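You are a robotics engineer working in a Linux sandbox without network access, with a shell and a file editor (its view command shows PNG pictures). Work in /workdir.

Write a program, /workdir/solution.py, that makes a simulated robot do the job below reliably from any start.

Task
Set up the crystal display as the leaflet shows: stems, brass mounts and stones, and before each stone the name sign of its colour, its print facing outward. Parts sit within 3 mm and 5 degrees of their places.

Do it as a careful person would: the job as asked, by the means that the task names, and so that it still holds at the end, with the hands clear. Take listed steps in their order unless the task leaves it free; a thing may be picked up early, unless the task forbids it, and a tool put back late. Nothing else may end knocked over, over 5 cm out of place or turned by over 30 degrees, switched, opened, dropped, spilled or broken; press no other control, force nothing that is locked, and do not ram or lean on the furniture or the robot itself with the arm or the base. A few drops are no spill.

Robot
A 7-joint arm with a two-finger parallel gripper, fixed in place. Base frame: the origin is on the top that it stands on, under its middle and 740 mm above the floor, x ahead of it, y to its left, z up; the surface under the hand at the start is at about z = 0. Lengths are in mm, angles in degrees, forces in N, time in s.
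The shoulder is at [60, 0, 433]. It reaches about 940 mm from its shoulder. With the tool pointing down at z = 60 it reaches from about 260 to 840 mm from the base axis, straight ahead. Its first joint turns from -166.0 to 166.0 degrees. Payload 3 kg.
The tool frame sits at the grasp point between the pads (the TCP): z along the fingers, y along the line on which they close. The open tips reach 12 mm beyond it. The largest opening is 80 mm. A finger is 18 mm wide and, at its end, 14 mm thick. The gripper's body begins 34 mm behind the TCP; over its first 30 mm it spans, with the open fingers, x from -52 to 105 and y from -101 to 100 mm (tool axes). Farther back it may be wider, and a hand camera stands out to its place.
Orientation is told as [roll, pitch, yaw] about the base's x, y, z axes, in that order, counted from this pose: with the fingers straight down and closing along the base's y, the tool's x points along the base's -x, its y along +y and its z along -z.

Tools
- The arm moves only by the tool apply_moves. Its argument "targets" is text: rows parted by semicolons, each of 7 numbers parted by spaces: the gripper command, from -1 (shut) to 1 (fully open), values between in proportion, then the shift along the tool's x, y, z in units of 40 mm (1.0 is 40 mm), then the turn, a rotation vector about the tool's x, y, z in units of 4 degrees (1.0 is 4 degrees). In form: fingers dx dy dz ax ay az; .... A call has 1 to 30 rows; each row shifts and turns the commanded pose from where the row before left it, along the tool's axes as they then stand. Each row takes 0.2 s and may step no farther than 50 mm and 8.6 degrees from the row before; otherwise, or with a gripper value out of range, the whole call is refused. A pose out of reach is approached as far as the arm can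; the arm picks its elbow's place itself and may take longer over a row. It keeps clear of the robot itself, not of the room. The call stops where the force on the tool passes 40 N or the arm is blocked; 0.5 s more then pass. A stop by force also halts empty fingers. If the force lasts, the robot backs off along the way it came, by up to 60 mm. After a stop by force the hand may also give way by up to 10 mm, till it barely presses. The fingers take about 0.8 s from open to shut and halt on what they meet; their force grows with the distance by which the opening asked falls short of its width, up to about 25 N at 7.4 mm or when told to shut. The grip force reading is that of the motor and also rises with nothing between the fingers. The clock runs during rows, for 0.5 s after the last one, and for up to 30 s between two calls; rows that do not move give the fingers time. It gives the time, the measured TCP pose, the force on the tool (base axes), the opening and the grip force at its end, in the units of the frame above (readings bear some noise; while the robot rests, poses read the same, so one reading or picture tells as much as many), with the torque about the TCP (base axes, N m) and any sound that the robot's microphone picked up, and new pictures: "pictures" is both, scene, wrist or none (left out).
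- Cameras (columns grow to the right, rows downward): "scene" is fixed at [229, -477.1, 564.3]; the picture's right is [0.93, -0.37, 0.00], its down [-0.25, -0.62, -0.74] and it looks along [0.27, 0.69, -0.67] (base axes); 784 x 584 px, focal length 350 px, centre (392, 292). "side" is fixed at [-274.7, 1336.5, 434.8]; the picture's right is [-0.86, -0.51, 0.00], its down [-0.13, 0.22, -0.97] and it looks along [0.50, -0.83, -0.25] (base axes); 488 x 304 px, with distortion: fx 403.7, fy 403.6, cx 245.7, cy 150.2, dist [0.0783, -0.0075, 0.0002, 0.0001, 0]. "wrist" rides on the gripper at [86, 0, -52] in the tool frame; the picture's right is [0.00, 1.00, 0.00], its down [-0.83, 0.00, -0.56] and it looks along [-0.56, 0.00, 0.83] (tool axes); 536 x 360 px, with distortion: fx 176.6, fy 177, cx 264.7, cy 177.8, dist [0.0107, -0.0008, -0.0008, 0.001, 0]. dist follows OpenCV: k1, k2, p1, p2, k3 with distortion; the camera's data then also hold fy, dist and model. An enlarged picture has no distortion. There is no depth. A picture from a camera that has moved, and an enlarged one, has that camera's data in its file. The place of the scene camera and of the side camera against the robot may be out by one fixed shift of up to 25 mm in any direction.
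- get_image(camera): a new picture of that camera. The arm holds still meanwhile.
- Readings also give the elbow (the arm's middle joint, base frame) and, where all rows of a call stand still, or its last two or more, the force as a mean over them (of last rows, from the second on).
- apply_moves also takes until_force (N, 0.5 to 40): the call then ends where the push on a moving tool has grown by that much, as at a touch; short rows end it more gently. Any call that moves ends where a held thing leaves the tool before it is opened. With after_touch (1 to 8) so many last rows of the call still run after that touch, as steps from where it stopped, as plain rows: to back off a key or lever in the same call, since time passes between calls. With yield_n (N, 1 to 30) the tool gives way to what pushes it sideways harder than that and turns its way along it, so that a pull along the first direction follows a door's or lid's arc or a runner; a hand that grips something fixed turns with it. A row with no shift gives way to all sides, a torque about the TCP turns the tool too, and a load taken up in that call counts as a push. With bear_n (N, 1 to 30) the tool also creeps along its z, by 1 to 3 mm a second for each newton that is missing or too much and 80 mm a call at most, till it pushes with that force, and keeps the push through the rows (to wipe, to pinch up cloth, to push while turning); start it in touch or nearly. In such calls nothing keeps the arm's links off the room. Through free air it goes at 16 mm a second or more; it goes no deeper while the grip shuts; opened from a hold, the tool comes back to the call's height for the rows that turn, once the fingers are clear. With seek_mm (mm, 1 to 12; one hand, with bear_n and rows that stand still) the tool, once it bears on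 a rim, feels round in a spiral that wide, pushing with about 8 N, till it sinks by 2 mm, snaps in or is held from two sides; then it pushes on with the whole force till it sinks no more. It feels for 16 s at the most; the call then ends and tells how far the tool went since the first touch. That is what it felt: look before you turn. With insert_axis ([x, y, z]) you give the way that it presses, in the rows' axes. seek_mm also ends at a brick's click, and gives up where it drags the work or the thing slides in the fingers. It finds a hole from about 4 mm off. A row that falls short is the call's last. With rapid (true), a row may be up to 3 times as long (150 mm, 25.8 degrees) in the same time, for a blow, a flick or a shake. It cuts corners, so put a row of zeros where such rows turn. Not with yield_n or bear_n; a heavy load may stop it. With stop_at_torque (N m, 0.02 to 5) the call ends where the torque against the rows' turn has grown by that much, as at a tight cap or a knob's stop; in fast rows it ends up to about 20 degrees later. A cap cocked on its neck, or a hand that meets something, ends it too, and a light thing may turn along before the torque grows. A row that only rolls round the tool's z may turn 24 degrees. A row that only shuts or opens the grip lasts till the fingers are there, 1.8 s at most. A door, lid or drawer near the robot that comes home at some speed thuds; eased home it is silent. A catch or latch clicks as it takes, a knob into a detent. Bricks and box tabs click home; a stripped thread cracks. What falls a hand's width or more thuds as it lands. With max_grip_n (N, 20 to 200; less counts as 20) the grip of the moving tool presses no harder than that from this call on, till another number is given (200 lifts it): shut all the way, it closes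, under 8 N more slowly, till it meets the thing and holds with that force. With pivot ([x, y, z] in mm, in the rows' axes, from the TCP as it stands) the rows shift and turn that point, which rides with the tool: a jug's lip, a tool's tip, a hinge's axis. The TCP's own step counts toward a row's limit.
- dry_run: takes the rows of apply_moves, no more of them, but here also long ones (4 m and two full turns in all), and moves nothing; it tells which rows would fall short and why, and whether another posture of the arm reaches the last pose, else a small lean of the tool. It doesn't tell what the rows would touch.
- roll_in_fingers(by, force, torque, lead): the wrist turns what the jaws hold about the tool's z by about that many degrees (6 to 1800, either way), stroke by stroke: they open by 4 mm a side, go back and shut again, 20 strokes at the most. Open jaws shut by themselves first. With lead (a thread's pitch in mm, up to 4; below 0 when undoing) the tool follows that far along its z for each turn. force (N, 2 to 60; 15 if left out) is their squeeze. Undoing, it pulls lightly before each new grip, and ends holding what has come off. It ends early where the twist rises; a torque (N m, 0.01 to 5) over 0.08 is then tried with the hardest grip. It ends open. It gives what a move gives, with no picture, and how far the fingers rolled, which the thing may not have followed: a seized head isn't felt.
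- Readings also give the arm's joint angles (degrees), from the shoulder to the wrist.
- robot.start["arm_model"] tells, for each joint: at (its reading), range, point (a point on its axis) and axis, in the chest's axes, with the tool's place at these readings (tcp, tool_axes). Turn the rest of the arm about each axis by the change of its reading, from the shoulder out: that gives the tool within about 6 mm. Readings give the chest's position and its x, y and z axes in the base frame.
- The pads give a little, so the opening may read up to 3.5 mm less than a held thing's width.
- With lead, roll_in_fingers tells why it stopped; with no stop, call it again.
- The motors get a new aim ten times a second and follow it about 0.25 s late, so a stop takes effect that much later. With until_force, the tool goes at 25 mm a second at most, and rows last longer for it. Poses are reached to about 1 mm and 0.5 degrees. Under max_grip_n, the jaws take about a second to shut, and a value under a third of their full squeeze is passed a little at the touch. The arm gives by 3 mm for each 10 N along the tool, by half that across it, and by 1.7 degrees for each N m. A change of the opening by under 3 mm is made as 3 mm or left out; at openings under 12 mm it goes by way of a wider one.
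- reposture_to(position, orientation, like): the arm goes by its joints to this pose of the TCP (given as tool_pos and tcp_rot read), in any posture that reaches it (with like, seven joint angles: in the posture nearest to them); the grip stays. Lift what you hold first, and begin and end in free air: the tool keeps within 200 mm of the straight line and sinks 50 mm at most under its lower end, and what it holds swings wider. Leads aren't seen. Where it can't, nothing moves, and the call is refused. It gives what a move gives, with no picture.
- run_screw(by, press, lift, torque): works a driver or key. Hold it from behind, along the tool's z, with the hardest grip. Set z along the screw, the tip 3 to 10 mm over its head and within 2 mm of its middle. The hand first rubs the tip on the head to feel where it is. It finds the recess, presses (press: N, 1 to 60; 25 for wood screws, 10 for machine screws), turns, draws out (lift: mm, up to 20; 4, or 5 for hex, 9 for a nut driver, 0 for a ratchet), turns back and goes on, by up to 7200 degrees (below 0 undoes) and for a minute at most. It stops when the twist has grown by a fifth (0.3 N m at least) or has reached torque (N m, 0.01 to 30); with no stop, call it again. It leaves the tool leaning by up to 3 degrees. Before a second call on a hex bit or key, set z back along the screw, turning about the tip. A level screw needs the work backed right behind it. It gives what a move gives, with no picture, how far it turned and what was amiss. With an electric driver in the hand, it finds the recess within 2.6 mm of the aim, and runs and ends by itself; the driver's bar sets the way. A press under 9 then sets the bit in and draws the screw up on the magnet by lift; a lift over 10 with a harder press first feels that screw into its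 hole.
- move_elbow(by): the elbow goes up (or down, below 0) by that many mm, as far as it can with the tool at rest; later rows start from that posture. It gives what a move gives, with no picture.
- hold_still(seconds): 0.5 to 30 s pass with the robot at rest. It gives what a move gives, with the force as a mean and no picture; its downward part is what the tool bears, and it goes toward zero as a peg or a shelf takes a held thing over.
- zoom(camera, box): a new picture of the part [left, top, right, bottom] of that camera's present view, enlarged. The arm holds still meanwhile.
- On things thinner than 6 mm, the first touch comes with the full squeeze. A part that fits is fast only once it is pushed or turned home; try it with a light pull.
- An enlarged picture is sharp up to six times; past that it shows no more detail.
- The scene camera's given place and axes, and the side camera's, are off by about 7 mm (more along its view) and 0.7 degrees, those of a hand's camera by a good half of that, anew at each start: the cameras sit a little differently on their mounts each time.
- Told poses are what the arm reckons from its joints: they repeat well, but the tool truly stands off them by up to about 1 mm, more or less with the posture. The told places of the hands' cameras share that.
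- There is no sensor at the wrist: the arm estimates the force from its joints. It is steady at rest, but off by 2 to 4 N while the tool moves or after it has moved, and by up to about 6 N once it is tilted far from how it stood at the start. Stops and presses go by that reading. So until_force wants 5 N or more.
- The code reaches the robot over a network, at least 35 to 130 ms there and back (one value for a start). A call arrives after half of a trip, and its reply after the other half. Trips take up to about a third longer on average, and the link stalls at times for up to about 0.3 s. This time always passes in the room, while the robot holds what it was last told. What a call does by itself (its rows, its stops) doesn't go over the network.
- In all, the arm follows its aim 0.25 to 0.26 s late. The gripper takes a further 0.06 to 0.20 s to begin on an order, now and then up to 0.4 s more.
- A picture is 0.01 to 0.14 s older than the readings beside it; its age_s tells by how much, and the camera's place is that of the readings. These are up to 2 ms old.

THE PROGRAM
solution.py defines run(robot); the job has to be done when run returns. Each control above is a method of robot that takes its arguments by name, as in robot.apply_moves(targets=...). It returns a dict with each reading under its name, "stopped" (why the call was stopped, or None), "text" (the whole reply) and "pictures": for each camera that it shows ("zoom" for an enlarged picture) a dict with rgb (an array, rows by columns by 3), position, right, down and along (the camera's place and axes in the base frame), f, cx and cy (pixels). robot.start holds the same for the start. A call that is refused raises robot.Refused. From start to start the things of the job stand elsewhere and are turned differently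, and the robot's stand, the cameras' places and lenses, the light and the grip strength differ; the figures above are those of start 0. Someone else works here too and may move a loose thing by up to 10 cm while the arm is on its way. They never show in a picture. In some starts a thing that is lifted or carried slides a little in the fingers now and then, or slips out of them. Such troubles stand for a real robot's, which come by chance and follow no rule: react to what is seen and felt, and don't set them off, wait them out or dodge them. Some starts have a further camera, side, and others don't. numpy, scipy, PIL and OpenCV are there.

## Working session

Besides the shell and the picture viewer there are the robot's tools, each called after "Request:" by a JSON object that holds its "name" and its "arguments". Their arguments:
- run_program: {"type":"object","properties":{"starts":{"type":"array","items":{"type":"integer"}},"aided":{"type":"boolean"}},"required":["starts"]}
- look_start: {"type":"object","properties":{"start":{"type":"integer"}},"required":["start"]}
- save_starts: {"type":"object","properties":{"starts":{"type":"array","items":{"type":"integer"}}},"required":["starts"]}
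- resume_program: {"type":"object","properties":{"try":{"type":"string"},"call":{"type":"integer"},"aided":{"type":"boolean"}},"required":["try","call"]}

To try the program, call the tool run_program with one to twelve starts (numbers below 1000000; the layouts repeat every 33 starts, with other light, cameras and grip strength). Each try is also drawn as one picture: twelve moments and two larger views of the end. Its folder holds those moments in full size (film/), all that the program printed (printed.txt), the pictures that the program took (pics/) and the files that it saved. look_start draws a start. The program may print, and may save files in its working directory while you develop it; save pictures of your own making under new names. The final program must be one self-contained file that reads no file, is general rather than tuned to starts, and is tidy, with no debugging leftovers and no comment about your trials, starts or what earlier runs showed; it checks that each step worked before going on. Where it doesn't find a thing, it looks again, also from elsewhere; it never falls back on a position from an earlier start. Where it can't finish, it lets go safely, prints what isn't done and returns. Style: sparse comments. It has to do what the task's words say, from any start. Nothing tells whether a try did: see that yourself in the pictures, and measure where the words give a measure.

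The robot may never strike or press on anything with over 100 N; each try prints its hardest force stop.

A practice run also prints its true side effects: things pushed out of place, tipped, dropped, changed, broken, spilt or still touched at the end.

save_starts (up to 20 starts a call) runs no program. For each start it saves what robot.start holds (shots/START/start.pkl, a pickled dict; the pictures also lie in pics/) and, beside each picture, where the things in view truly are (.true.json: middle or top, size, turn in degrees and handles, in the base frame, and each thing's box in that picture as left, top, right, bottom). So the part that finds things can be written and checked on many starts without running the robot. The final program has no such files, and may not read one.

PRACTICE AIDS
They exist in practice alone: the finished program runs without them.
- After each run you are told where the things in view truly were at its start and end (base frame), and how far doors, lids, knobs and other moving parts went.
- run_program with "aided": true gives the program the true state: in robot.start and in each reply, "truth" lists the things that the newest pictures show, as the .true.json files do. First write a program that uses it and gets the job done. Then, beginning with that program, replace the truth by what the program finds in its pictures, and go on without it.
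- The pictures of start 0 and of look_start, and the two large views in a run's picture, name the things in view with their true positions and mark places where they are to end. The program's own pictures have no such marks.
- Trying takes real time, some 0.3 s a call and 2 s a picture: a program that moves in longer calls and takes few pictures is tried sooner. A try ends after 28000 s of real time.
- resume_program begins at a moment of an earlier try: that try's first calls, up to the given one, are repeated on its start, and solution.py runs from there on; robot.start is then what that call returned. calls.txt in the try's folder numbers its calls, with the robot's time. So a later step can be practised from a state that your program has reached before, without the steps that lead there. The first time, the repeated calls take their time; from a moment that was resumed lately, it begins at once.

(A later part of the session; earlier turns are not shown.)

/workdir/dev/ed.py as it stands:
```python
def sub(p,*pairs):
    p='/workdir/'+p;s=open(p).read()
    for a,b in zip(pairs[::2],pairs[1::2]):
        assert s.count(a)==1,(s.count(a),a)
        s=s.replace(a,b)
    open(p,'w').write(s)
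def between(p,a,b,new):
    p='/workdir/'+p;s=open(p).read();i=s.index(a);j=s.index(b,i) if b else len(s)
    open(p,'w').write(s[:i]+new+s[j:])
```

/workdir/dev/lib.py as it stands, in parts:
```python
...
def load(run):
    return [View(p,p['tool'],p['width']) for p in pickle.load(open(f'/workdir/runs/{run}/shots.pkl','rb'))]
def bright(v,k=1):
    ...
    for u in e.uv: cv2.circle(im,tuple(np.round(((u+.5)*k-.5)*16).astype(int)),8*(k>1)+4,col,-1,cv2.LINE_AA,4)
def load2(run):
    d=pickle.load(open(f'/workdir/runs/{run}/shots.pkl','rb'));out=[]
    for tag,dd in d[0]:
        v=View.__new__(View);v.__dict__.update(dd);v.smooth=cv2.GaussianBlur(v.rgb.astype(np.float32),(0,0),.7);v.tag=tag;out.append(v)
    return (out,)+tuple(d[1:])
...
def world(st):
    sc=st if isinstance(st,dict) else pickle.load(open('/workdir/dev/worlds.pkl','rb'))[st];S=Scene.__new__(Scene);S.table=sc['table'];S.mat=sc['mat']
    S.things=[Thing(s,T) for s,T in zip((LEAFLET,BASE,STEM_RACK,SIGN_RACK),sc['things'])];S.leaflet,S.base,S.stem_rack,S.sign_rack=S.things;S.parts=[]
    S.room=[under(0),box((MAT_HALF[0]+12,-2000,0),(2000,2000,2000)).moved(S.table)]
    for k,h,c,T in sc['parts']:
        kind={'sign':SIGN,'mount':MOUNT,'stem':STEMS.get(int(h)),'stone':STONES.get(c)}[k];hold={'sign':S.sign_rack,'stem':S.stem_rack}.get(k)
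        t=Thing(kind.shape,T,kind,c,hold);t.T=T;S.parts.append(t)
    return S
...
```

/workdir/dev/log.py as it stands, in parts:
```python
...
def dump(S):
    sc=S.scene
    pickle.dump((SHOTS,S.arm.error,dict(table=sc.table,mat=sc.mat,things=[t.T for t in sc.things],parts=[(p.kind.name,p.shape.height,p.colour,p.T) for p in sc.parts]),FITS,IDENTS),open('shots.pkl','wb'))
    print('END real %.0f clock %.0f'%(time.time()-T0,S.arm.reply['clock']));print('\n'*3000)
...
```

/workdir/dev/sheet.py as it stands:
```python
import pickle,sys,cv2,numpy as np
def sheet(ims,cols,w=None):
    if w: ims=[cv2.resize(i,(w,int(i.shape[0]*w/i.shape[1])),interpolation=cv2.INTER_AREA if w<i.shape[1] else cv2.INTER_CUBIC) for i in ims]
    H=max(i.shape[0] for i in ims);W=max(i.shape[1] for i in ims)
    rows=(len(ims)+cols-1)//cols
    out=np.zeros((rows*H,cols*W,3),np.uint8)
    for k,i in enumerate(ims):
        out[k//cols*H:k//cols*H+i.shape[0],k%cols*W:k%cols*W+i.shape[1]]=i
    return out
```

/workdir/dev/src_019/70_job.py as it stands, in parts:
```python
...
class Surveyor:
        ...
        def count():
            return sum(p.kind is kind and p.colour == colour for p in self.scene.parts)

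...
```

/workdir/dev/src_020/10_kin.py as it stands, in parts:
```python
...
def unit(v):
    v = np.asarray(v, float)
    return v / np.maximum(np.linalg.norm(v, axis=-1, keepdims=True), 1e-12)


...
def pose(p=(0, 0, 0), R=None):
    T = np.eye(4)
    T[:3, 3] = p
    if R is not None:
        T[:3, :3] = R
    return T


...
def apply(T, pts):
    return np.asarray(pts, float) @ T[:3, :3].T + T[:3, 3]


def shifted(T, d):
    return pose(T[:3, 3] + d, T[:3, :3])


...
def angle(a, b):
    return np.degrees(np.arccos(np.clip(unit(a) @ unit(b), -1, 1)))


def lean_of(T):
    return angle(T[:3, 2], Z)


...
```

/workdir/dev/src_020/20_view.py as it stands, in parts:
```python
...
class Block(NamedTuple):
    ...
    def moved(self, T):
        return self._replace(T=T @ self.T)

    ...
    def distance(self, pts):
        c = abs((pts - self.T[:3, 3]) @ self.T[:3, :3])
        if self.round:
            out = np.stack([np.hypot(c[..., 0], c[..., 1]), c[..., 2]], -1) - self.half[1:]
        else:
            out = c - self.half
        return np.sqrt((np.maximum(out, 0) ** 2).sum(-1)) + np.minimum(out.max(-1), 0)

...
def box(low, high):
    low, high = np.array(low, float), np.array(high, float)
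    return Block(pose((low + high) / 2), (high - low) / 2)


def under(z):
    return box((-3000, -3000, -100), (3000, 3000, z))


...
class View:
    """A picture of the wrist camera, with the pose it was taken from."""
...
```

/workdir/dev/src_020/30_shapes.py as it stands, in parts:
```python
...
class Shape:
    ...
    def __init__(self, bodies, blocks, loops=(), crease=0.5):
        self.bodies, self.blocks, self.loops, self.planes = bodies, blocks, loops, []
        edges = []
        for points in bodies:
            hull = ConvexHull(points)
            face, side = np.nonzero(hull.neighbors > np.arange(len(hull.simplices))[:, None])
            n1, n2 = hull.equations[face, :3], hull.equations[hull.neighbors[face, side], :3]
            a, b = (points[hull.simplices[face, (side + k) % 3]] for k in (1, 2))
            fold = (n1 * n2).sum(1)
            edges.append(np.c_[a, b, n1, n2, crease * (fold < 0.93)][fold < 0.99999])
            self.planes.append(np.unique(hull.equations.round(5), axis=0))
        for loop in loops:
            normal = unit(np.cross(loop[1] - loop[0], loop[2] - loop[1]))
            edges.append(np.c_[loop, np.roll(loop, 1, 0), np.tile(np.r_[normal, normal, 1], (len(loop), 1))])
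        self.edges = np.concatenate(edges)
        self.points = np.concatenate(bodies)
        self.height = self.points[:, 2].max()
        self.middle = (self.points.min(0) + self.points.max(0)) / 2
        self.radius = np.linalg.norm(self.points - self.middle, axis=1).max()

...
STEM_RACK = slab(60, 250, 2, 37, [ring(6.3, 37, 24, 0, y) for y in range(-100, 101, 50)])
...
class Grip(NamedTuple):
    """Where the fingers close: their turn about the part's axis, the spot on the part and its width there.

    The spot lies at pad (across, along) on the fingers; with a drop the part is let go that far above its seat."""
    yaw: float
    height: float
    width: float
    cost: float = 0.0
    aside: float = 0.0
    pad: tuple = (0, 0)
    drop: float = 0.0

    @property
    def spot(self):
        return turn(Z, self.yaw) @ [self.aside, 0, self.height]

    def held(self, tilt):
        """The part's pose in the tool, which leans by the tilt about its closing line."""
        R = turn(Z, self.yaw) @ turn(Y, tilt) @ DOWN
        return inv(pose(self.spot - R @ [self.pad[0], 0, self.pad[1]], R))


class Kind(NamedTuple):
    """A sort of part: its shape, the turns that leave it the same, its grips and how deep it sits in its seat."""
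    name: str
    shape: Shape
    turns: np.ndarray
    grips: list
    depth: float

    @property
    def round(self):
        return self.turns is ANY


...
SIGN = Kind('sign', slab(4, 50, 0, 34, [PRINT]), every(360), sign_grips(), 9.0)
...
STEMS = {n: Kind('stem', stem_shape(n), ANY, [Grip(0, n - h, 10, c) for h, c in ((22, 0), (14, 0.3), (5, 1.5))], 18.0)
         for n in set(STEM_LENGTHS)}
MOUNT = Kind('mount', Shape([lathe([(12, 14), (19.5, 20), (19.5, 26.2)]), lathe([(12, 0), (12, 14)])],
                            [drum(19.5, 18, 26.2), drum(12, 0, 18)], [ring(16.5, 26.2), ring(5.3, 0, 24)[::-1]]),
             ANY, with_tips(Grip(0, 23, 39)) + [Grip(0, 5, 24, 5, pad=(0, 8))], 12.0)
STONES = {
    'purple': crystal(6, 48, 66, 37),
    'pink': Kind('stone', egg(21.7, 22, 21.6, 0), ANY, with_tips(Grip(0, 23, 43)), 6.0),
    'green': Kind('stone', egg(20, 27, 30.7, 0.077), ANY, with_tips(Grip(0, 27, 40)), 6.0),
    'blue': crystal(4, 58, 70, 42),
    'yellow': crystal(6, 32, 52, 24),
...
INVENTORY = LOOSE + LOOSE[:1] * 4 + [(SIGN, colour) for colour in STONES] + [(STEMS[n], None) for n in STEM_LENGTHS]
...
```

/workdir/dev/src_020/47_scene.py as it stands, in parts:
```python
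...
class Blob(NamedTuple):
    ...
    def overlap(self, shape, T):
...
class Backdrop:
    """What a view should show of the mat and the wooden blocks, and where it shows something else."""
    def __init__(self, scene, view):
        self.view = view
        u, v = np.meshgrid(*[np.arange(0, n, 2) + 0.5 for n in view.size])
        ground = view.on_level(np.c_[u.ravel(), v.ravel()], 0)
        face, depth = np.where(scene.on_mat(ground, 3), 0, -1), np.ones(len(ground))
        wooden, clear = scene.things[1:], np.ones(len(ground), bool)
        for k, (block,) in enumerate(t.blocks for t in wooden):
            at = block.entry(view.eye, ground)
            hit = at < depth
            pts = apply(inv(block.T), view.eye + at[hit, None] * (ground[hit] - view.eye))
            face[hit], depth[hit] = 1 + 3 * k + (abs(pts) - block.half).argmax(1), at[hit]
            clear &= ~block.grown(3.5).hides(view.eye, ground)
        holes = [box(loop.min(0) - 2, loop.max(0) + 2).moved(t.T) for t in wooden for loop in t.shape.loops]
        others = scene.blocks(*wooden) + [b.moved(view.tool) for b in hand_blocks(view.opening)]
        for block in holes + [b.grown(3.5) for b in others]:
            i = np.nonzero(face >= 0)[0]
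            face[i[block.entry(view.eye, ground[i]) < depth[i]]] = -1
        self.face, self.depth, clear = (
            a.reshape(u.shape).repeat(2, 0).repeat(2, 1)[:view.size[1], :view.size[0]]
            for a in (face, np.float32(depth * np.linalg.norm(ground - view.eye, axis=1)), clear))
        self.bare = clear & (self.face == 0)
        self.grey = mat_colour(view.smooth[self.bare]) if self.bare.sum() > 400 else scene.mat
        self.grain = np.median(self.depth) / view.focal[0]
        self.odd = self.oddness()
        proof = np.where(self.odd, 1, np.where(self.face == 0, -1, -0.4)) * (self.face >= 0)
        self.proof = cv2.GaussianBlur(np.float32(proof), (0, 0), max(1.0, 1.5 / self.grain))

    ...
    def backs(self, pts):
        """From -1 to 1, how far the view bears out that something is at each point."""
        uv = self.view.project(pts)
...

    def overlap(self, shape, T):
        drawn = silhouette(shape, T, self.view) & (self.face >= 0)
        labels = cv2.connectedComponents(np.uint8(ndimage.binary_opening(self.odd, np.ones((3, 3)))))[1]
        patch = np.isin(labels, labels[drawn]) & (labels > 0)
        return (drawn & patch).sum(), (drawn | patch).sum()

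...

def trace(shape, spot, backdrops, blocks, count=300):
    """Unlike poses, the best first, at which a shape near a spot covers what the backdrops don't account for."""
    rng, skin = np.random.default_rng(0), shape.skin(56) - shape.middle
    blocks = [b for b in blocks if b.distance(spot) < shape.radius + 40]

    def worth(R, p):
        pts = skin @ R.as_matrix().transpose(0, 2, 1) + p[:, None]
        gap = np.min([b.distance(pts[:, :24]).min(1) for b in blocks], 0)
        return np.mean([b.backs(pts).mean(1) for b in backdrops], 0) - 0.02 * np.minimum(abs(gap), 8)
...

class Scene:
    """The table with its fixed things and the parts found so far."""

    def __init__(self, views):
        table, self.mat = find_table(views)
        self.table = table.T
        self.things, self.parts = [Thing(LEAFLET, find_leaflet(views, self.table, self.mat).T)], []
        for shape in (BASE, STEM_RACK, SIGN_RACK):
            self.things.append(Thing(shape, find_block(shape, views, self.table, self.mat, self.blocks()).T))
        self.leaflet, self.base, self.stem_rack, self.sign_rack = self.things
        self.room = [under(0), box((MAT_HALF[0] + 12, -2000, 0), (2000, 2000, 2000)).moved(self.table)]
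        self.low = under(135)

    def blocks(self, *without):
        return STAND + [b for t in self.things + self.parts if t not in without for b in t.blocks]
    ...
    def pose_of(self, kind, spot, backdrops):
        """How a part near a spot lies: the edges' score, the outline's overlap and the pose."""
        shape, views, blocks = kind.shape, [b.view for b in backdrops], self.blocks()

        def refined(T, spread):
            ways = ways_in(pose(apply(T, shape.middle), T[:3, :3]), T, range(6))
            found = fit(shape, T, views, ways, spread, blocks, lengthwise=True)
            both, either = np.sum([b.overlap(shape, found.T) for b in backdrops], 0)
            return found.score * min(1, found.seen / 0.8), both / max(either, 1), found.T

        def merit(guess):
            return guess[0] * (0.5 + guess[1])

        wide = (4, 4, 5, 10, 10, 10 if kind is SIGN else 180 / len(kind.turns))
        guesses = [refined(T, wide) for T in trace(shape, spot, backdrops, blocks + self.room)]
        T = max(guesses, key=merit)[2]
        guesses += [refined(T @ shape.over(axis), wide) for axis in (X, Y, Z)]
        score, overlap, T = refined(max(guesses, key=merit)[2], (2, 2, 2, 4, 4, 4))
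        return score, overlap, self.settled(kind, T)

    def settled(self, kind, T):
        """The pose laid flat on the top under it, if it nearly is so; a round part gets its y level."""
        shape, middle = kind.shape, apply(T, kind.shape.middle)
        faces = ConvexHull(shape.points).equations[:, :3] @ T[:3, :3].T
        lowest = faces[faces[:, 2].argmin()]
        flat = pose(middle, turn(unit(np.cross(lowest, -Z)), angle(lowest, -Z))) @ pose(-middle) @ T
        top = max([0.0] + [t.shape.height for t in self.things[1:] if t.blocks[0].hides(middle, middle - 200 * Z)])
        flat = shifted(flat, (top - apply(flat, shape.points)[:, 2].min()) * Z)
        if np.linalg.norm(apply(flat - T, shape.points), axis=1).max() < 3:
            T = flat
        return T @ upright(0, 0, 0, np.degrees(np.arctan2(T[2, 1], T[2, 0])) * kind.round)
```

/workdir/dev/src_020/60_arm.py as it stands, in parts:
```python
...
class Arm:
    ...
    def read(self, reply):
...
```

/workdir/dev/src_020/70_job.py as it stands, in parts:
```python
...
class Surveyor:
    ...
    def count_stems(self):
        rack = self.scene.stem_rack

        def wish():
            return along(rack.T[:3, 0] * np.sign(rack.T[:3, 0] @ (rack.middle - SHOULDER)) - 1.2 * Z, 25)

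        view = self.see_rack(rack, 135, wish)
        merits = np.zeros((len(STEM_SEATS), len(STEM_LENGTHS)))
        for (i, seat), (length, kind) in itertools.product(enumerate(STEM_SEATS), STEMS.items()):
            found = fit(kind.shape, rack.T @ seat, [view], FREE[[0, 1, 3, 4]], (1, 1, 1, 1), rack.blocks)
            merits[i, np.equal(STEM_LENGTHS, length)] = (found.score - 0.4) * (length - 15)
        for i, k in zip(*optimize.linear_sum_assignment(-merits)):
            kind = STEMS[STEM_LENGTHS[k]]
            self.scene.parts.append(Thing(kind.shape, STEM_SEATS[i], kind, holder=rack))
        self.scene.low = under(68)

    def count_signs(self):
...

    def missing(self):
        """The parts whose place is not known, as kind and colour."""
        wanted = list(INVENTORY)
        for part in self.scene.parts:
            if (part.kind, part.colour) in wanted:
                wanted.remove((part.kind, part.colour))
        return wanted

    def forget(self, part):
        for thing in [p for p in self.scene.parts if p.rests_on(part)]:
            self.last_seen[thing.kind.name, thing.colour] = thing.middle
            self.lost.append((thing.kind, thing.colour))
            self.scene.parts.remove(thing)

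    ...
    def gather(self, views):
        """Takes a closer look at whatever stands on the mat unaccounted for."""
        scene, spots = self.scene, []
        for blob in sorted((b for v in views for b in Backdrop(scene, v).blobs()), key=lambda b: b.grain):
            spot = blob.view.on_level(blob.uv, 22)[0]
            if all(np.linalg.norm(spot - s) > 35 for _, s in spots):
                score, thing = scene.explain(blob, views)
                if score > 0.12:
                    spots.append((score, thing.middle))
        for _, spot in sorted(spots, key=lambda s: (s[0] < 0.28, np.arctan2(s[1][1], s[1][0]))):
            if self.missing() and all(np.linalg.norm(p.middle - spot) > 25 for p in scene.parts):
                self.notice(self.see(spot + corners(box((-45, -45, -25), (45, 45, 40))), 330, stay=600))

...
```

View /tmp/a.png

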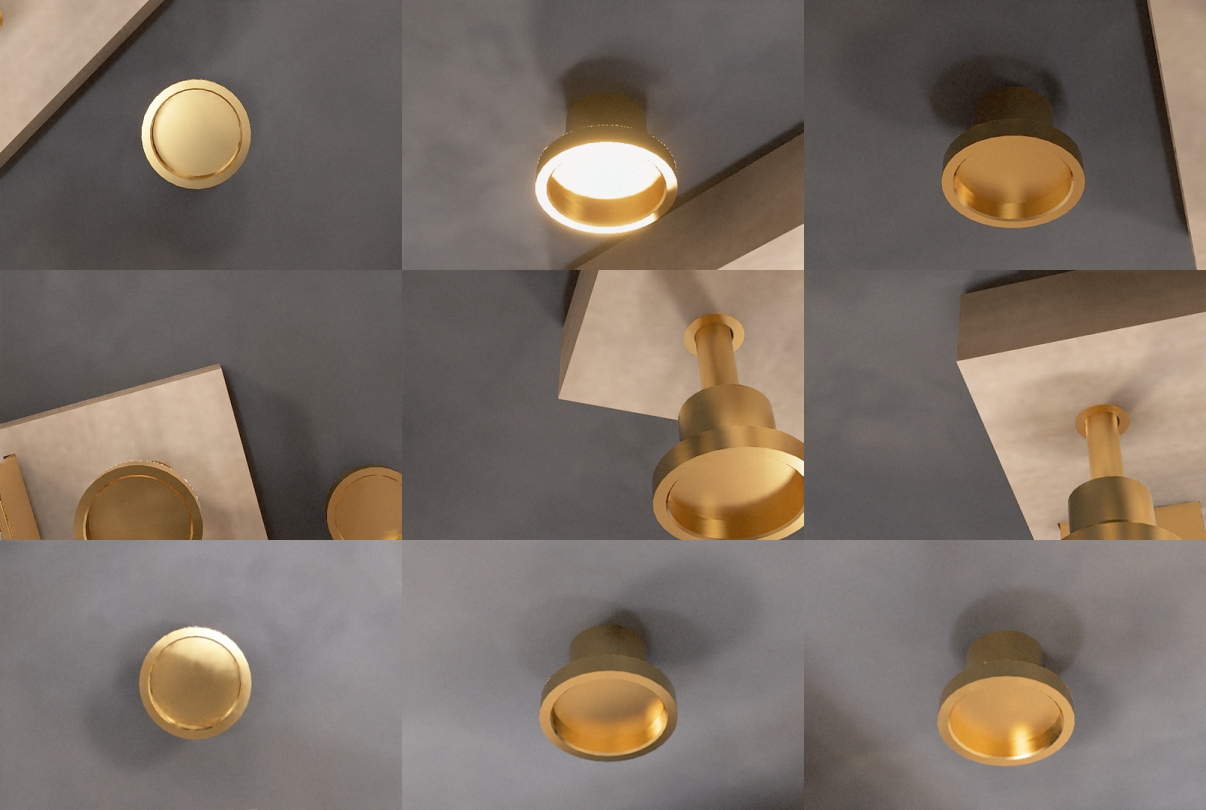

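```bash
cd /workdir && cat dev/ed.py && cp -r src dev/src_020 && cat > /tmp/e1.py <<'E'
from ed import *
between('47_scene.py','def trace(','class Scene:','''def laid_down(shape, R):
    """Turns that are each carried on by the least amount that brings a face of the shape to the bottom."""
    faces = shape.faces @ R.as_matrix().transpose(0, 2, 1)
    lowest = faces[np.arange(len(faces)), faces[:, :, 2].argmin(1)]
    return Rotation.from_rotvec(unit(np.cross(lowest, -Z)) * np.arccos(np.clip(-lowest[:, 2:], -1, 1))) * R


def trace(scene, shape, spot, backdrops, resting, count=240):
    """Unlike poses, the best first, at which a shape near a spot covers what the backdrops don't account for.

    If it is resting, it lies on one of its faces on the top under it."""
    rng, skin = np.random.default_rng(0), shape.skin(56) - shape.middle
    inner = skin * (1 - 2 / np.maximum(abs(skin), 3))
    blocks = [b for b in scene.blocks() + scene.room if b.distance(spot) < shape.radius + 40]

    def worth(R, p):
        axes = R.as_matrix().transpose(0, 2, 1)
        if resting:
            p[:, 2] = scene.top_under(p) - (skin @ axes)[:, :, 2].min(1)
        gap = np.min([b.distance(skin[:24] @ axes + p[:, None]).min(1) for b in blocks], 0)
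        proof = np.mean([b.backs(inner @ axes + p[:, None]).mean(1) for b in backdrops], 0)
        return proof - 0.02 * np.minimum(abs(gap), 8)

    R = laid_down(shape, Rotation.random(count, rng))
    p = spot + rng.normal(0, 0.4 * shape.radius, (count, 3)) * [1, 1, 0.3]
    best = worth(R, p)
    for k, size in enumerate(np.geomspace(1.5, 0.1, 80 if resting else 160)):
        steps = rng.normal(0, size, (count, 6)) * ([1, 1, 0, 0, 0, 1] if resting else rng.integers(0, 2, (count, 6)))
        other, elsewhere = Rotation.from_rotvec(steps[:, 3:] * 11 / shape.radius) * R, p + 7 * steps[:, :3]
        new = worth(other, elsewhere)
        R[new > best], p[new > best], best = other[new > best], elsewhere[new > best], np.maximum(new, best)
        if k % 20 == 19:
            order = np.argsort(-best)[np.arange(count) % (count * 3 // 4)]
            R, p, best = R[order], p[order], best[order]
    poses = []
    for i in np.argsort(-best):
        T = pose(p[i], R[i].as_matrix()) @ pose(-shape.middle)
        pts = apply(T, skin + shape.middle)
        if all(angle(T[:3, 2], U[:3, 2]) > 20 or tree.query(pts)[0].max() > 9 for U, tree in poses):
            poses.append((T, KDTree(pts)))
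        if len(poses) == 12:
            break
    return sorted((T for T, _ in poses), key=lambda T: -overlap_of(shape, T, backdrops))[:3]


def overlap_of(shape, T, backdrops):
    both, either = np.sum([b.overlap(shape, T) for b in backdrops], 0)
    return both / max(either, 1)


''')
sub('47_scene.py','''            both, either = np.sum([b.overlap(shape, found.T) for b in backdrops], 0)
            return found.score * min(1, found.seen / 0.8), both / max(either, 1), found.T''','''            return found.score * min(1, found.seen / 0.8), overlap_of(shape, found.T, backdrops), found.T''')
sub('47_scene.py','''for T in trace(shape, spot, backdrops, blocks + self.room)]''','''for flat in (True, False) for T in trace(self, shape, spot, backdrops, flat)]''')
between('47_scene.py','''        faces = ConvexHull(shape.points)''','''        if np.linalg.norm(apply(flat''','''        R = laid_down(shape, Rotation.from_matrix(T[None, :3, :3])).as_matrix()[0]
        flat = pose(middle, R) @ pose(-shape.middle)
        flat = shifted(flat, (self.top_under(middle) - apply(flat, shape.points)[:, 2].min()) * Z)
''')
sub('47_scene.py','''        labels = cv2.connectedComponents(np.uint8(ndimage.binary_opening(self.odd, np.ones((3, 3)))))[1]
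        patch = np.isin(labels, labels[drawn]) & (labels > 0)
''','''        patch = np.isin(self.patches, np.unique(self.patches[drawn])) & (self.patches > 0)
''')
sub('47_scene.py','''        proof = np.where(self.odd''','''        self.patches = cv2.connectedComponents(np.uint8(ndimage.binary_opening(self.odd, np.ones((3, 3)))))[1]
        proof = np.where(self.odd''')
sub('47_scene.py','''        for k, (block,) in enumerate(t.blocks for t in wooden):''','''        for k, block in enumerate(scene.tops()):''')
sub('47_scene.py','''        self.low = under(135)

''','''
    @property
    def low(self):
        """The hand travels over this, as a part whose place is not known may even stand on a rack."""
        return under(max([68] + [kind.shape.height + STEM_RACK.height for kind, _ in self.missing()]))

    def missing(self):
        """The parts whose place is not known, as kind and colour."""
        wanted = list(INVENTORY)
        for part in self.parts:
            if (part.kind, part.colour) in wanted:
                wanted.remove((part.kind, part.colour))
        return wanted

    def tops(self):
        return [t.blocks[0] for t in self.things[1:]] + [LEAFLET_FOOT.moved(self.leaflet.T)]

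    def top_under(self, pts):
        return np.max([(b.T[2, 3] + b.half[2]) * (b.distance(pts * [1, 1, 0] + b.T[2, 3] * Z) < 0)
                       for b in self.tops()], 0)

''')
sub('30_shapes.py','''
PLATE = ''','''LEAFLET_FOOT = box((0, -210, 0), (190, 210, 3))

PLATE = ''')
sub('30_shapes.py','''        self.height = self.points''','''        self.faces = np.unique(ConvexHull(self.points).equations[:, :3].round(5), axis=0)
        self.height = self.points''')
between('70_job.py','    def missing(self):','    def forget(','')
sub('70_job.py','''        self.scene.low = under(68)
''','')
import re
p='/workdir/src/70_job.py';s=open(p).read().replace('self.missing()','self.scene.missing()');open(p,'w').write(s)
E
PYTHONPATH=dev python3 /tmp/e1.py; sed -i 's/;S.low=under(66)//' dev/lib.py
cat > dev/t35.py <<'E'
from lib import *
# t35.py runs... : replays the identifications
for run in sys.argv[1:]:
    V,err,sc,F,I=load2(run);seen=[]
    for ns,spot,(kn,h,c),snap,r,tr in I:
        kind={'sign':SIGN,'mount':MOUNT,'stem':STEMS.get(int(h)),'stone':STONES.get(c)}[kn]
        if r[1]<.25 or ns[0] in seen or sum(np.linalg.norm(s-spot)<12 for s in seen if np.ndim(s))>=2: continue
        seen.append(spot) if 0 else None
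        key=tuple((spot//25).astype(int))
        if sum(k==key for k in seen)>=2: continue
        seen.append(key)
        S=world(snap);t=time.time();B=[Backdrop(S,V[n]) for n in ns];s,o,T=S.pose_of(kind,spot,B);m=apply(T,kind.shape.middle)
        e=m-tr['centre'] if tr else [999]*3
        print(run[-7:],ns[0],kn,'was %.2f %.2f now %.2f %.2f'%(r[0],r[1],s,o),m.round(),'lean %.0f'%lean_of(T),(str(np.round(e,1))+' %d'%tr['tilt']) if np.linalg.norm(e)<30 else '','%.0fs'%(time.time()-t),flush=True)
E
sed -i '/if r\[1\]<.25 or/c\        if r[1]<.25: continue' dev/t35.py; sed -i '/seen.append(spot) if 0/d' dev/t35.py
(python3 dev/t35.py 020_start35 020_start44 > /tmp/o1 2>&1 &  python3 dev/t35.py 020_start47 > /tmp/o2 2>&1; wait); cat /tmp/o1 /tmp/o2 | cut -c6-
```

```text
def sub(p,*pairs):
    p='/workdir/'+p;s=open(p).read()
    for a,b in zip(pairs[::2],pairs[1::2]):
        assert s.count(a)==1,(s.count(a),a)
        s=s.replace(a,b)
    open(p,'w').write(s)
def between(p,a,b,new):
    p='/workdir/'+p;s=open(p).read();i=s.index(a);j=s.index(b,i) if b else len(s)
    open(p,'w').write(s[:i]+new+s[j:])
35 66 stem was 0.76 0.88 now 0.76 0.88 [301. 265.  42.] lean 90 [0.6 0.2 1. ] 90 4s
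35 92 stem was 0.78 0.88 now 0.78 0.88 [291. 294.  82.] lean 180 [-0.1  0.   0. ] 0 4s
35 100 stem was 0.80 0.87 now 0.80 0.87 [294. 311.  82.] lean 0 [-0.5 -0.   0. ] 0 5s
35 137 mount was 0.42 0.86 now 0.42 0.86 [442.  94.  17.] lean 11  5s
35 140 mount was 0.42 0.99 now 0.42 0.99 [442.  96.  13.] lean 0  5s
35 155 mount was 0.10 0.32 now 0.10 0.32 [ 471. -169.   30.] lean 20  6s
35 160 mount was 0.35 0.91 now 0.35 0.91 [440.  94.  23.] lean 145  5s
35 170 mount was 0.07 0.30 now 0.07 0.30 [ 88. 257.  30.] lean 40  5s
35 175 mount was 0.18 0.26 now 0.18 0.26 [156.  73.  69.] lean 167  4s
35 183 mount was 0.13 0.67 now 0.13 0.67 [-198.   46.   24.] lean 120  4s
35 209 mount was 0.66 0.96 now 0.66 0.96 [428. 132.  16.] lean 69 [-0.8  0.6 -0.2] 69 4s
35 223 stone was 0.66 0.93 now 0.66 0.93 [494.  73.  13.] lean 91 [-0.1  0.4 -0.2] 91 5s
35 249 stone was 0.68 0.97 now 0.68 0.97 [ 647. -104.   21.] lean 120 [0.7 0.3 0.3] 120 4s
35 257 stone was 0.78 0.98 now 0.78 0.98 [ 357. -268.   11.] lean 91 [ 0.7 -0.1  0.5] 91 5s
35 270 stone was 0.57 0.93 now 0.57 0.93 [684. -75.  20.] lean 95 [0.6 0.5 2.7] 94 4s
35 277 stone was 0.59 0.94 now 0.59 0.94 [683. -76.  18.] lean 92 [0.2 0.5 0.7] 94 4s
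44 53 sign was 0.75 0.71 now 0.75 0.71 [ 622. -119.   37.] lean 0 [1.3 0.8 0. ] 0 3s
44 90 stem was 0.72 0.90 now 0.72 0.90 [283. 287.  67.] lean 0  3s
44 110 mount was 0.61 0.97 now 0.61 0.97 [442. 440.  13.] lean 0 [-0.7 -0.4  0.1] 0 3s
44 127 mount was 0.62 0.96 now 0.62 0.96 [465. 172.  16.] lean 69  3s
44 140 mount was 0.23 0.70 now 0.23 0.70 [ 55. 291.  19.] lean 127 [ 3.1 -1.8  5.9] 0 3s
44 169 mount was 0.23 0.68 now 0.23 0.68 [805. 131.  15.] lean 150  3s
44 177 mount was 0.62 0.93 now 0.62 0.93 [ 30. 302.  16.] lean 69 [ 0.4 -0.6 -0.2] 69 3s
44 184 mount was 0.73 0.96 now 0.73 0.96 [200. 217.  13.] lean 180  3s
44 192 mount was 0.10 0.27 now 0.10 0.27 [ 77. 255.  21.] lean 155  3s
44 195 mount was 0.71 0.97 now 0.71 0.97 [349. 470.  16.] lean 69 [ 0.1  0.  -0.2] 69 3s
44 239 stone was 0.53 0.93 now 0.53 0.93 [529.  50.  18.] lean 94 [-0.2 -0.1  0.6] 94 3s
44 245 stone was 0.55 0.93 now 0.55 0.93 [529.  50.  18.] lean 96 [-0.2 -0.1  0.9] 94 3s
44 253 stone was 0.54 0.95 now 0.54 0.95 [ 349. -271.   17.] lean 96 [-0.   0.   0.4] 94 3s
47 28 sign was 0.37 0.54 now 0.37 0.54 [ 254. -150.   11.] lean 116 [ 8.6 -8.6  9.1] 90 5s
47 31 sign was 0.19 0.44 now 0.19 0.44 [  91. -109.   26.] lean 95  4s
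47 46 sign was 0.67 0.75 now 0.67 0.75 [ 510. -421.    2.] lean 90  3s
47 59 sign was 0.34 0.27 now 0.34 0.27 [ 229. -150.   22.] lean 138 [-16.1  -8.7  19.5] 90 4s
47 62 sign was 0.19 0.41 now 0.19 0.41 [  89. -110.   27.] lean 91  4s
47 72 sign was 0.24 0.54 now 0.24 0.54 [129. -36.  47.] lean 130  3s
47 78 sign was 0.44 0.30 now 0.44 0.30 [ 243. -138.   19.] lean 93 [-1.7  3.1 16.9] 90 4s
47 105 sign was 0.43 0.60 now 0.43 0.60 [ 237. -150.    8.] lean 78 [-7.8 -8.5  6.1] 90 5s
47 117 sign was 0.20 0.35 now 0.20 0.35 [134. -44.  45.] lean 63  4s
47 134 sign was 0.37 0.28 now 0.37 0.28 [ 227. -151.   23.] lean 138 [-18.5  -9.7  20.7] 90 3s
47 134 sign was 0.37 0.28 now 0.37 0.28 [ 227. -151.   23.] lean 138 [-18.5  -9.7  20.7] 90 5s
47 140 sign was 0.21 0.41 now 0.21 0.41 [  92. -106.   22.] lean 105  5s
47 145 sign was 0.76 0.86 now 0.76 0.86 [401. -48.  49.] lean 0 [-0.8 -0.   0. ] 0 5s
47 170 sign was 0.19 0.29 now 0.19 0.29 [117.  -5.  42.] lean 60  4s
47 173 sign was 0.23 0.39 now 0.23 0.39 [  92. -108.   35.] lean 65  5s
47 182 sign was 0.37 0.30 now 0.37 0.30 [ 241. -138.   18.] lean 96 [-3.6  3.1 15.7] 90 5s
47 215 sign was 0.20 0.41 now 0.20 0.41 [  87. -108.   31.] lean 114  4sTraceback (most recent call last):
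  File "/tmp/e1.py", line 2, in <module>
    between('47_scene.py','def trace(','class Scene:','''def laid_down(shape, R):
    ~~~~~~~^^^^^^^^^^^^^^^^^^^^^^^^^^^^^^^^^^^^^^^^^^^^^^^^^^^^^^^^^^^^^^^^^^^^^^
        """Turns that are each carried on by the least amount that brings a face of the shape to the bottom."""
        ^^^^^^^^^^^^^^^^^^^^^^^^^^^^^^^^^^^^^^^^^^^^^^^^^^^^^^^^^^^^^^^^^^^^^^^^^^^^^^^^^^^^^^^^^^^^^^^^^^^^^^^
    ...<47 lines>...
    
    
    ''')
    ^^^^
  File "/workdir/dev/ed.py", line 8, in between
    p='/workdir/'+p;s=open(p).read();i=s.index(a);j=s.index(b,i) if b else len(s)
                      ~~~~^^^
FileNotFoundError: [Errno 2] No such file or directory: '/workdir/47_scene.py'
bash:  6238 Killed                     python3 dev/t35.py 020_start47 > /tmp/o2 2>&1
```

```bash
cd /workdir && sed -i "s#p='/workdir/'+p#p='/workdir/'+(p if '/' in p else 'src/'+p)#" dev/ed.py && PYTHONPATH=dev python3 /tmp/e1.py && python3 - <<'E'
s=open('/workdir/dev/lib.py').read()
s=s.replace('''def load2(run):''','''import functools
View.smooth=functools.cached_property(lambda v:cv2.GaussianBlur(v.rgb.astype(np.float32),(0,0),.7));View.smooth.__set_name__(View,'smooth')
def view_of(dd):
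    v=View.__new__(View);v.__dict__.update(dd);return v
def load2(run):''').replace("v.smooth=cv2.GaussianBlur(v.rgb.astype(np.float32),(0,0),.7);v.tag","v.tag")
open('/workdir/dev/lib.py','w').write(s)
E
cat > dev/addcases.py <<'E'
from lib import *
import os
os.makedirs('/workdir/dev/cases',exist_ok=True)
for run in sys.argv[1:]:
    d=pickle.load(open(f'/workdir/runs/{run}/shots.pkl','rb'));seen=[]
    for ns,spot,k,snap,r,tr in d[4]:
        key=tuple((spot//25).astype(int))
        if r[1]<.25 or seen.count(key)>=2: continue
        seen.append(key);pickle.dump(([d[0][n][1] for n in ns],spot,k,snap,r,tr),open(f'/workdir/dev/cases/{run.replace("_start","_")}_{ns[0]:03d}.pkl','wb'))
E
python3 dev/addcases.py 020_start35 020_start44 020_start47
cat > dev/t35.py <<'E'
from lib import *
from multiprocessing import Pool
def case(f):
    vs,spot,(kn,h,c),snap,r,tr=pickle.load(open(f,'rb'))
    return [view_of(v) for v in vs],spot,{'sign':SIGN,'mount':MOUNT,'stem':STEMS.get(int(h)),'stone':STONES.get(c)}[kn],world(snap),r,tr
def one(f):
    V,spot,kind,S,r,tr=case(f);t=time.time();B=[Backdrop(S,v) for v in V];s,o,T=S.pose_of(kind,spot,B);m=apply(T,kind.shape.middle);e=m-tr['centre'] if tr else [999]*3
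    return '%s %s %.2f %.2f > %.2f %.2f %s L%.0f %s'%(f[-10:-4],kind.name,r[0],r[1],s,o,m.round().astype(int).tolist(),lean_of(T),'e%.1f/%d'%(np.linalg.norm(e),tr['tilt']) if np.linalg.norm(e)<30 else '')
if __name__=='__main__':
    print('\n'.join(Pool(2).map(one,sorted(f for a in sys.argv[1:] for f in glob.glob(f'/workdir/dev/cases/*{a}*')))))
E
time OMP_NUM_THREADS=1 python3 dev/t35.py 020
```

```text
35_066 stem 0.76 0.88 > 0.76 0.88 [301, 265, 43] L90 e1.8/90
35_092 stem 0.78 0.88 > 0.78 0.89 [291, 294, 82] L180 e0.2/0
35_100 stem 0.80 0.87 > 0.79 0.87 [294, 311, 82] L0 e0.5/0
35_137 mount 0.42 0.86 > 0.75 0.90 [441, 96, 13] L0 
35_140 mount 0.42 0.99 > 0.38 0.93 [445, 97, 21] L23 
35_155 mount 0.10 0.32 > 0.14 0.14 [473, -150, 48] L69 
35_160 mount 0.35 0.91 > 0.03 0.00 [441, -38, 121] L59 
35_170 mount 0.07 0.30 > 0.05 0.39 [85, 262, 19] L90 
35_175 mount 0.18 0.26 > 0.20 0.24 [162, 87, 62] L5 
35_183 mount 0.13 0.67 > 0.14 0.79 [-197, 45, 17] L10 
35_209 mount 0.66 0.96 > 0.66 0.95 [428, 132, 16] L69 e1.0/69
35_223 stone 0.66 0.93 > 0.66 0.93 [493, 73, 13] L91 e0.7/91
35_249 stone 0.68 0.97 > 0.68 0.97 [647, -104, 21] L120 e0.9/120
35_257 stone 0.78 0.98 > 0.78 0.98 [357, -268, 11] L91 e0.9/91
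35_270 stone 0.57 0.93 > 0.57 0.93 [684, -75, 20] L95 e2.8/94
35_277 stone 0.59 0.94 > 0.59 0.94 [683, -76, 18] L92 e0.9/94
44_053 sign 0.75 0.71 > 0.75 0.71 [622, -119, 37] L0 e1.5/0
44_090 stem 0.72 0.90 > 0.72 0.90 [283, 287, 67] L0 
44_110 mount 0.61 0.97 > 0.61 0.97 [442, 440, 13] L0 e0.8/0
44_127 mount 0.62 0.96 > 0.62 0.96 [465, 172, 16] L69 
44_140 mount 0.23 0.70 > 0.70 0.97 [52, 293, 13] L0 e0.2/0
44_169 mount 0.23 0.68 > 0.03 0.00 [789, 143, 19] L61 
44_177 mount 0.62 0.93 > 0.62 0.93 [30, 302, 16] L69 e0.8/69
44_184 mount 0.73 0.96 > 0.73 0.96 [200, 217, 13] L180 
44_192 mount 0.10 0.27 > 0.06 0.42 [81, 251, 23] L75 
44_195 mount 0.71 0.97 > 0.71 0.97 [349, 470, 16] L69 e0.2/69
44_239 stone 0.53 0.93 > 0.53 0.93 [529, 50, 20] L95 e2.7/94
44_245 stone 0.55 0.93 > 0.55 0.93 [529, 50, 18] L96 e0.9/94
44_253 stone 0.54 0.95 > 0.54 0.95 [349, -271, 17] L96 e0.4/94
47_028 sign 0.37 0.54 > 0.66 0.89 [245, -141, 2] L90 e0.5/90
47_031 sign 0.19 0.44 > 0.38 0.59 [53, -136, 16] L14 
47_046 sign 0.67 0.75 > 0.18 0.00 [468, -486, 25] L89 
47_059 sign 0.34 0.27 > 0.70 0.48 [213, -153, 21] L90 
47_062 sign 0.19 0.41 > 0.26 0.32 [113, -81, 25] L90 
47_072 sign 0.24 0.54 > 0.32 0.00 [139, 23, 60] L98 
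47_078 sign 0.44 0.30 > 0.61 0.69 [245, -142, 2] L90 e0.6/90
47_105 sign 0.43 0.60 > 0.57 0.63 [245, -141, 2] L90 e0.2/90
47_117 sign 0.20 0.35 > 0.27 0.63 [153, -25, 54] L139 
47_134 sign 0.37 0.28 > 0.67 0.48 [213, -153, 21] L90 
47_140 sign 0.21 0.41 > 0.33 0.41 [58, -112, 19] L160 
47_145 sign 0.76 0.86 > 0.76 0.85 [401, -48, 49] L0 e0.8/0
47_170 sign 0.19 0.29 > 0.15 0.06 [113, 27, 30] L84 
47_173 sign 0.23 0.39 > 0.29 0.19 [21, -127, 2] L105 
47_182 sign 0.37 0.30 > 0.58 0.63 [244, -141, 2] L90 e1.0/90
47_215 sign 0.20 0.41 > 0.34 0.63 [60, -134, 17] L168 
47_233 sign 0.63 0.57 > 0.63 0.63 [213, -153, 21] L90 
47_247 sign 0.61 0.88 > 0.61 0.88 [245, -141, 2] L90 e0.5/90
47_275 stem 0.70 0.93 > 0.70 0.93 [419, -72, 5] L90 e0.5/90
47_285 stem 0.76 0.91 > 0.76 0.91 [429, -52, 5] L90 e0.3/90
47_303 stem 0.76 0.87 > 0.76 0.87 [534, 12, 60] L180 e0.4/0
47_316 stem 0.68 0.82 > 0.68 0.82 [614, 45, 45] L0 e0.5/0
47_332 sign 0.22 0.26 > 0.26 0.32 [165, -58, 66] L87 
47_335 sign 0.35 0.41 > 0.73 0.96 [436, -192, 2] L90 e0.5/90
47_351 sign 0.40 0.56 > 0.63 0.95 [436, -192, 2] L90 e0.3/90
47_355 sign 0.54 0.79 > 0.60 0.85 [203, -234, 36] L0 e1.1/0
47_511 sign 0.30 0.46 > 0.64 0.90 [436, -192, 2] L90 e0.6/90
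47_514 sign 0.43 0.74 > 0.53 0.67 [210, -306, 20] L15 e10.8/128
47_532 sign 0.35 0.53 > 0.59 0.97 [436, -192, 2] L90 e0.2/90
47_548 sign 0.25 0.50 > 0.31 0.01 [132, 26, 58] L83 
47_558 sign 0.54 0.79 > 0.64 0.83 [210, -297, 13] L50 e1.1/128
47_573 sign 0.31 0.40 > 0.47 0.60 [213, -305, 21] L13 e12.0/128
47_582 sign 0.55 0.54 > 0.54 0.51 [217, -295, 15] L148 e8.4/128
47_709 stem 0.75 0.85 > 0.74 0.85 [428, -52, 5] L90 e1.0/90
real	1m50.226s
user	3m35.131s
sys	0m0.803s
```

```bash
cd /workdir && cat > /tmp/e2.py <<'E'
from ed import *
sub('47_scene.py','''    inner = skin * (1 - 2 / np.maximum(abs(skin), 3))
''','''    probes = np.concatenate([skin * (1 + by / np.maximum(abs(skin), 3)) for by in (-2, 3)])
    weights = np.repeat([1, -0.5], len(skin)) / len(skin)
''','''b.backs(inner @ axes + p[:, None]).mean(1) for''','''b.backs(probes @ axes + p[:, None]) @ weights for''')
E
PYTHONPATH=dev python3 /tmp/e2.py; time OMP_NUM_THREADS=1 python3 dev/t35.py 47_5 47_0 35_1 35_2 44_1 | cut -d' ' -f1,2,6-
```

```text
35_100 stem 0.80 0.87 [294, 311, 82] L0 e0.5/0
35_137 mount 0.75 0.90 [441, 96, 13] L0 
35_140 mount 0.14 0.77 [438, 95, 19] L70 
35_155 mount 0.31 0.14 [505, -159, 48] L69 
35_160 mount 0.18 0.00 [366, -16, 48] L145 
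35_170 mount 0.05 0.34 [69, 259, 19] L90 
35_175 mount 0.15 0.15 [148, 113, 55] L90 
35_183 mount 0.16 0.67 [-189, 48, 13] L9 
35_209 mount 0.66 0.95 [428, 132, 16] L69 e1.1/69
35_223 stone 0.67 0.93 [494, 73, 13] L91 e0.5/91
35_249 stone 0.69 0.97 [647, -104, 21] L120 e0.8/120
35_257 stone 0.78 0.98 [357, -268, 11] L91 e0.9/91
35_270 stone 0.57 0.93 [684, -75, 20] L95 e2.8/94
35_277 stone 0.58 0.94 [683, -76, 18] L93 e0.9/94
44_110 mount 0.60 0.97 [442, 440, 13] L0 e0.8/0
44_127 mount 0.62 0.96 [465, 172, 16] L69 
44_140 mount 0.70 0.97 [52, 293, 13] L0 e0.2/0
44_169 mount 0.40 0.00 [803, 125, 20] L98 
44_177 mount 0.62 0.93 [30, 302, 16] L69 e0.8/69
44_184 mount 0.73 0.96 [200, 217, 13] L180 
44_192 mount 0.07 0.40 [84, 249, 22] L132 
44_195 mount 0.71 0.97 [349, 470, 16] L69 e0.2/69
47_028 sign 0.66 0.89 [245, -141, 2] L90 e0.5/90
47_031 sign 0.26 0.28 [116, -78, 29] L92 
47_046 sign 0.20 0.00 [497, -412, 19] L6 
47_059 sign 0.56 0.52 [245, -141, 2] L90 e0.4/90
47_062 sign 0.21 0.53 [99, -96, 29] L133 
47_072 sign 0.26 0.00 [108, -11, 25] L90 
47_078 sign 0.61 0.69 [245, -141, 2] L90 e0.5/90
47_511 sign 0.64 0.90 [436, -192, 2] L90 e0.6/90
47_514 sign 0.64 0.79 [210, -298, 12] L130 e0.5/128
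47_532 sign 0.59 0.97 [436, -192, 2] L90 e0.2/90
47_548 sign 0.27 0.34 [132, 25, 57] L82 
47_558 sign 0.64 0.83 [210, -297, 13] L50 e1.1/128
47_573 sign 0.58 0.77 [210, -298, 13] L49 e1.0/128
47_582 sign 0.64 0.67 [210, -297, 13] L130 e0.8/128
real	1m23.603s
user	2m31.418s
sys	0m0.597s
```

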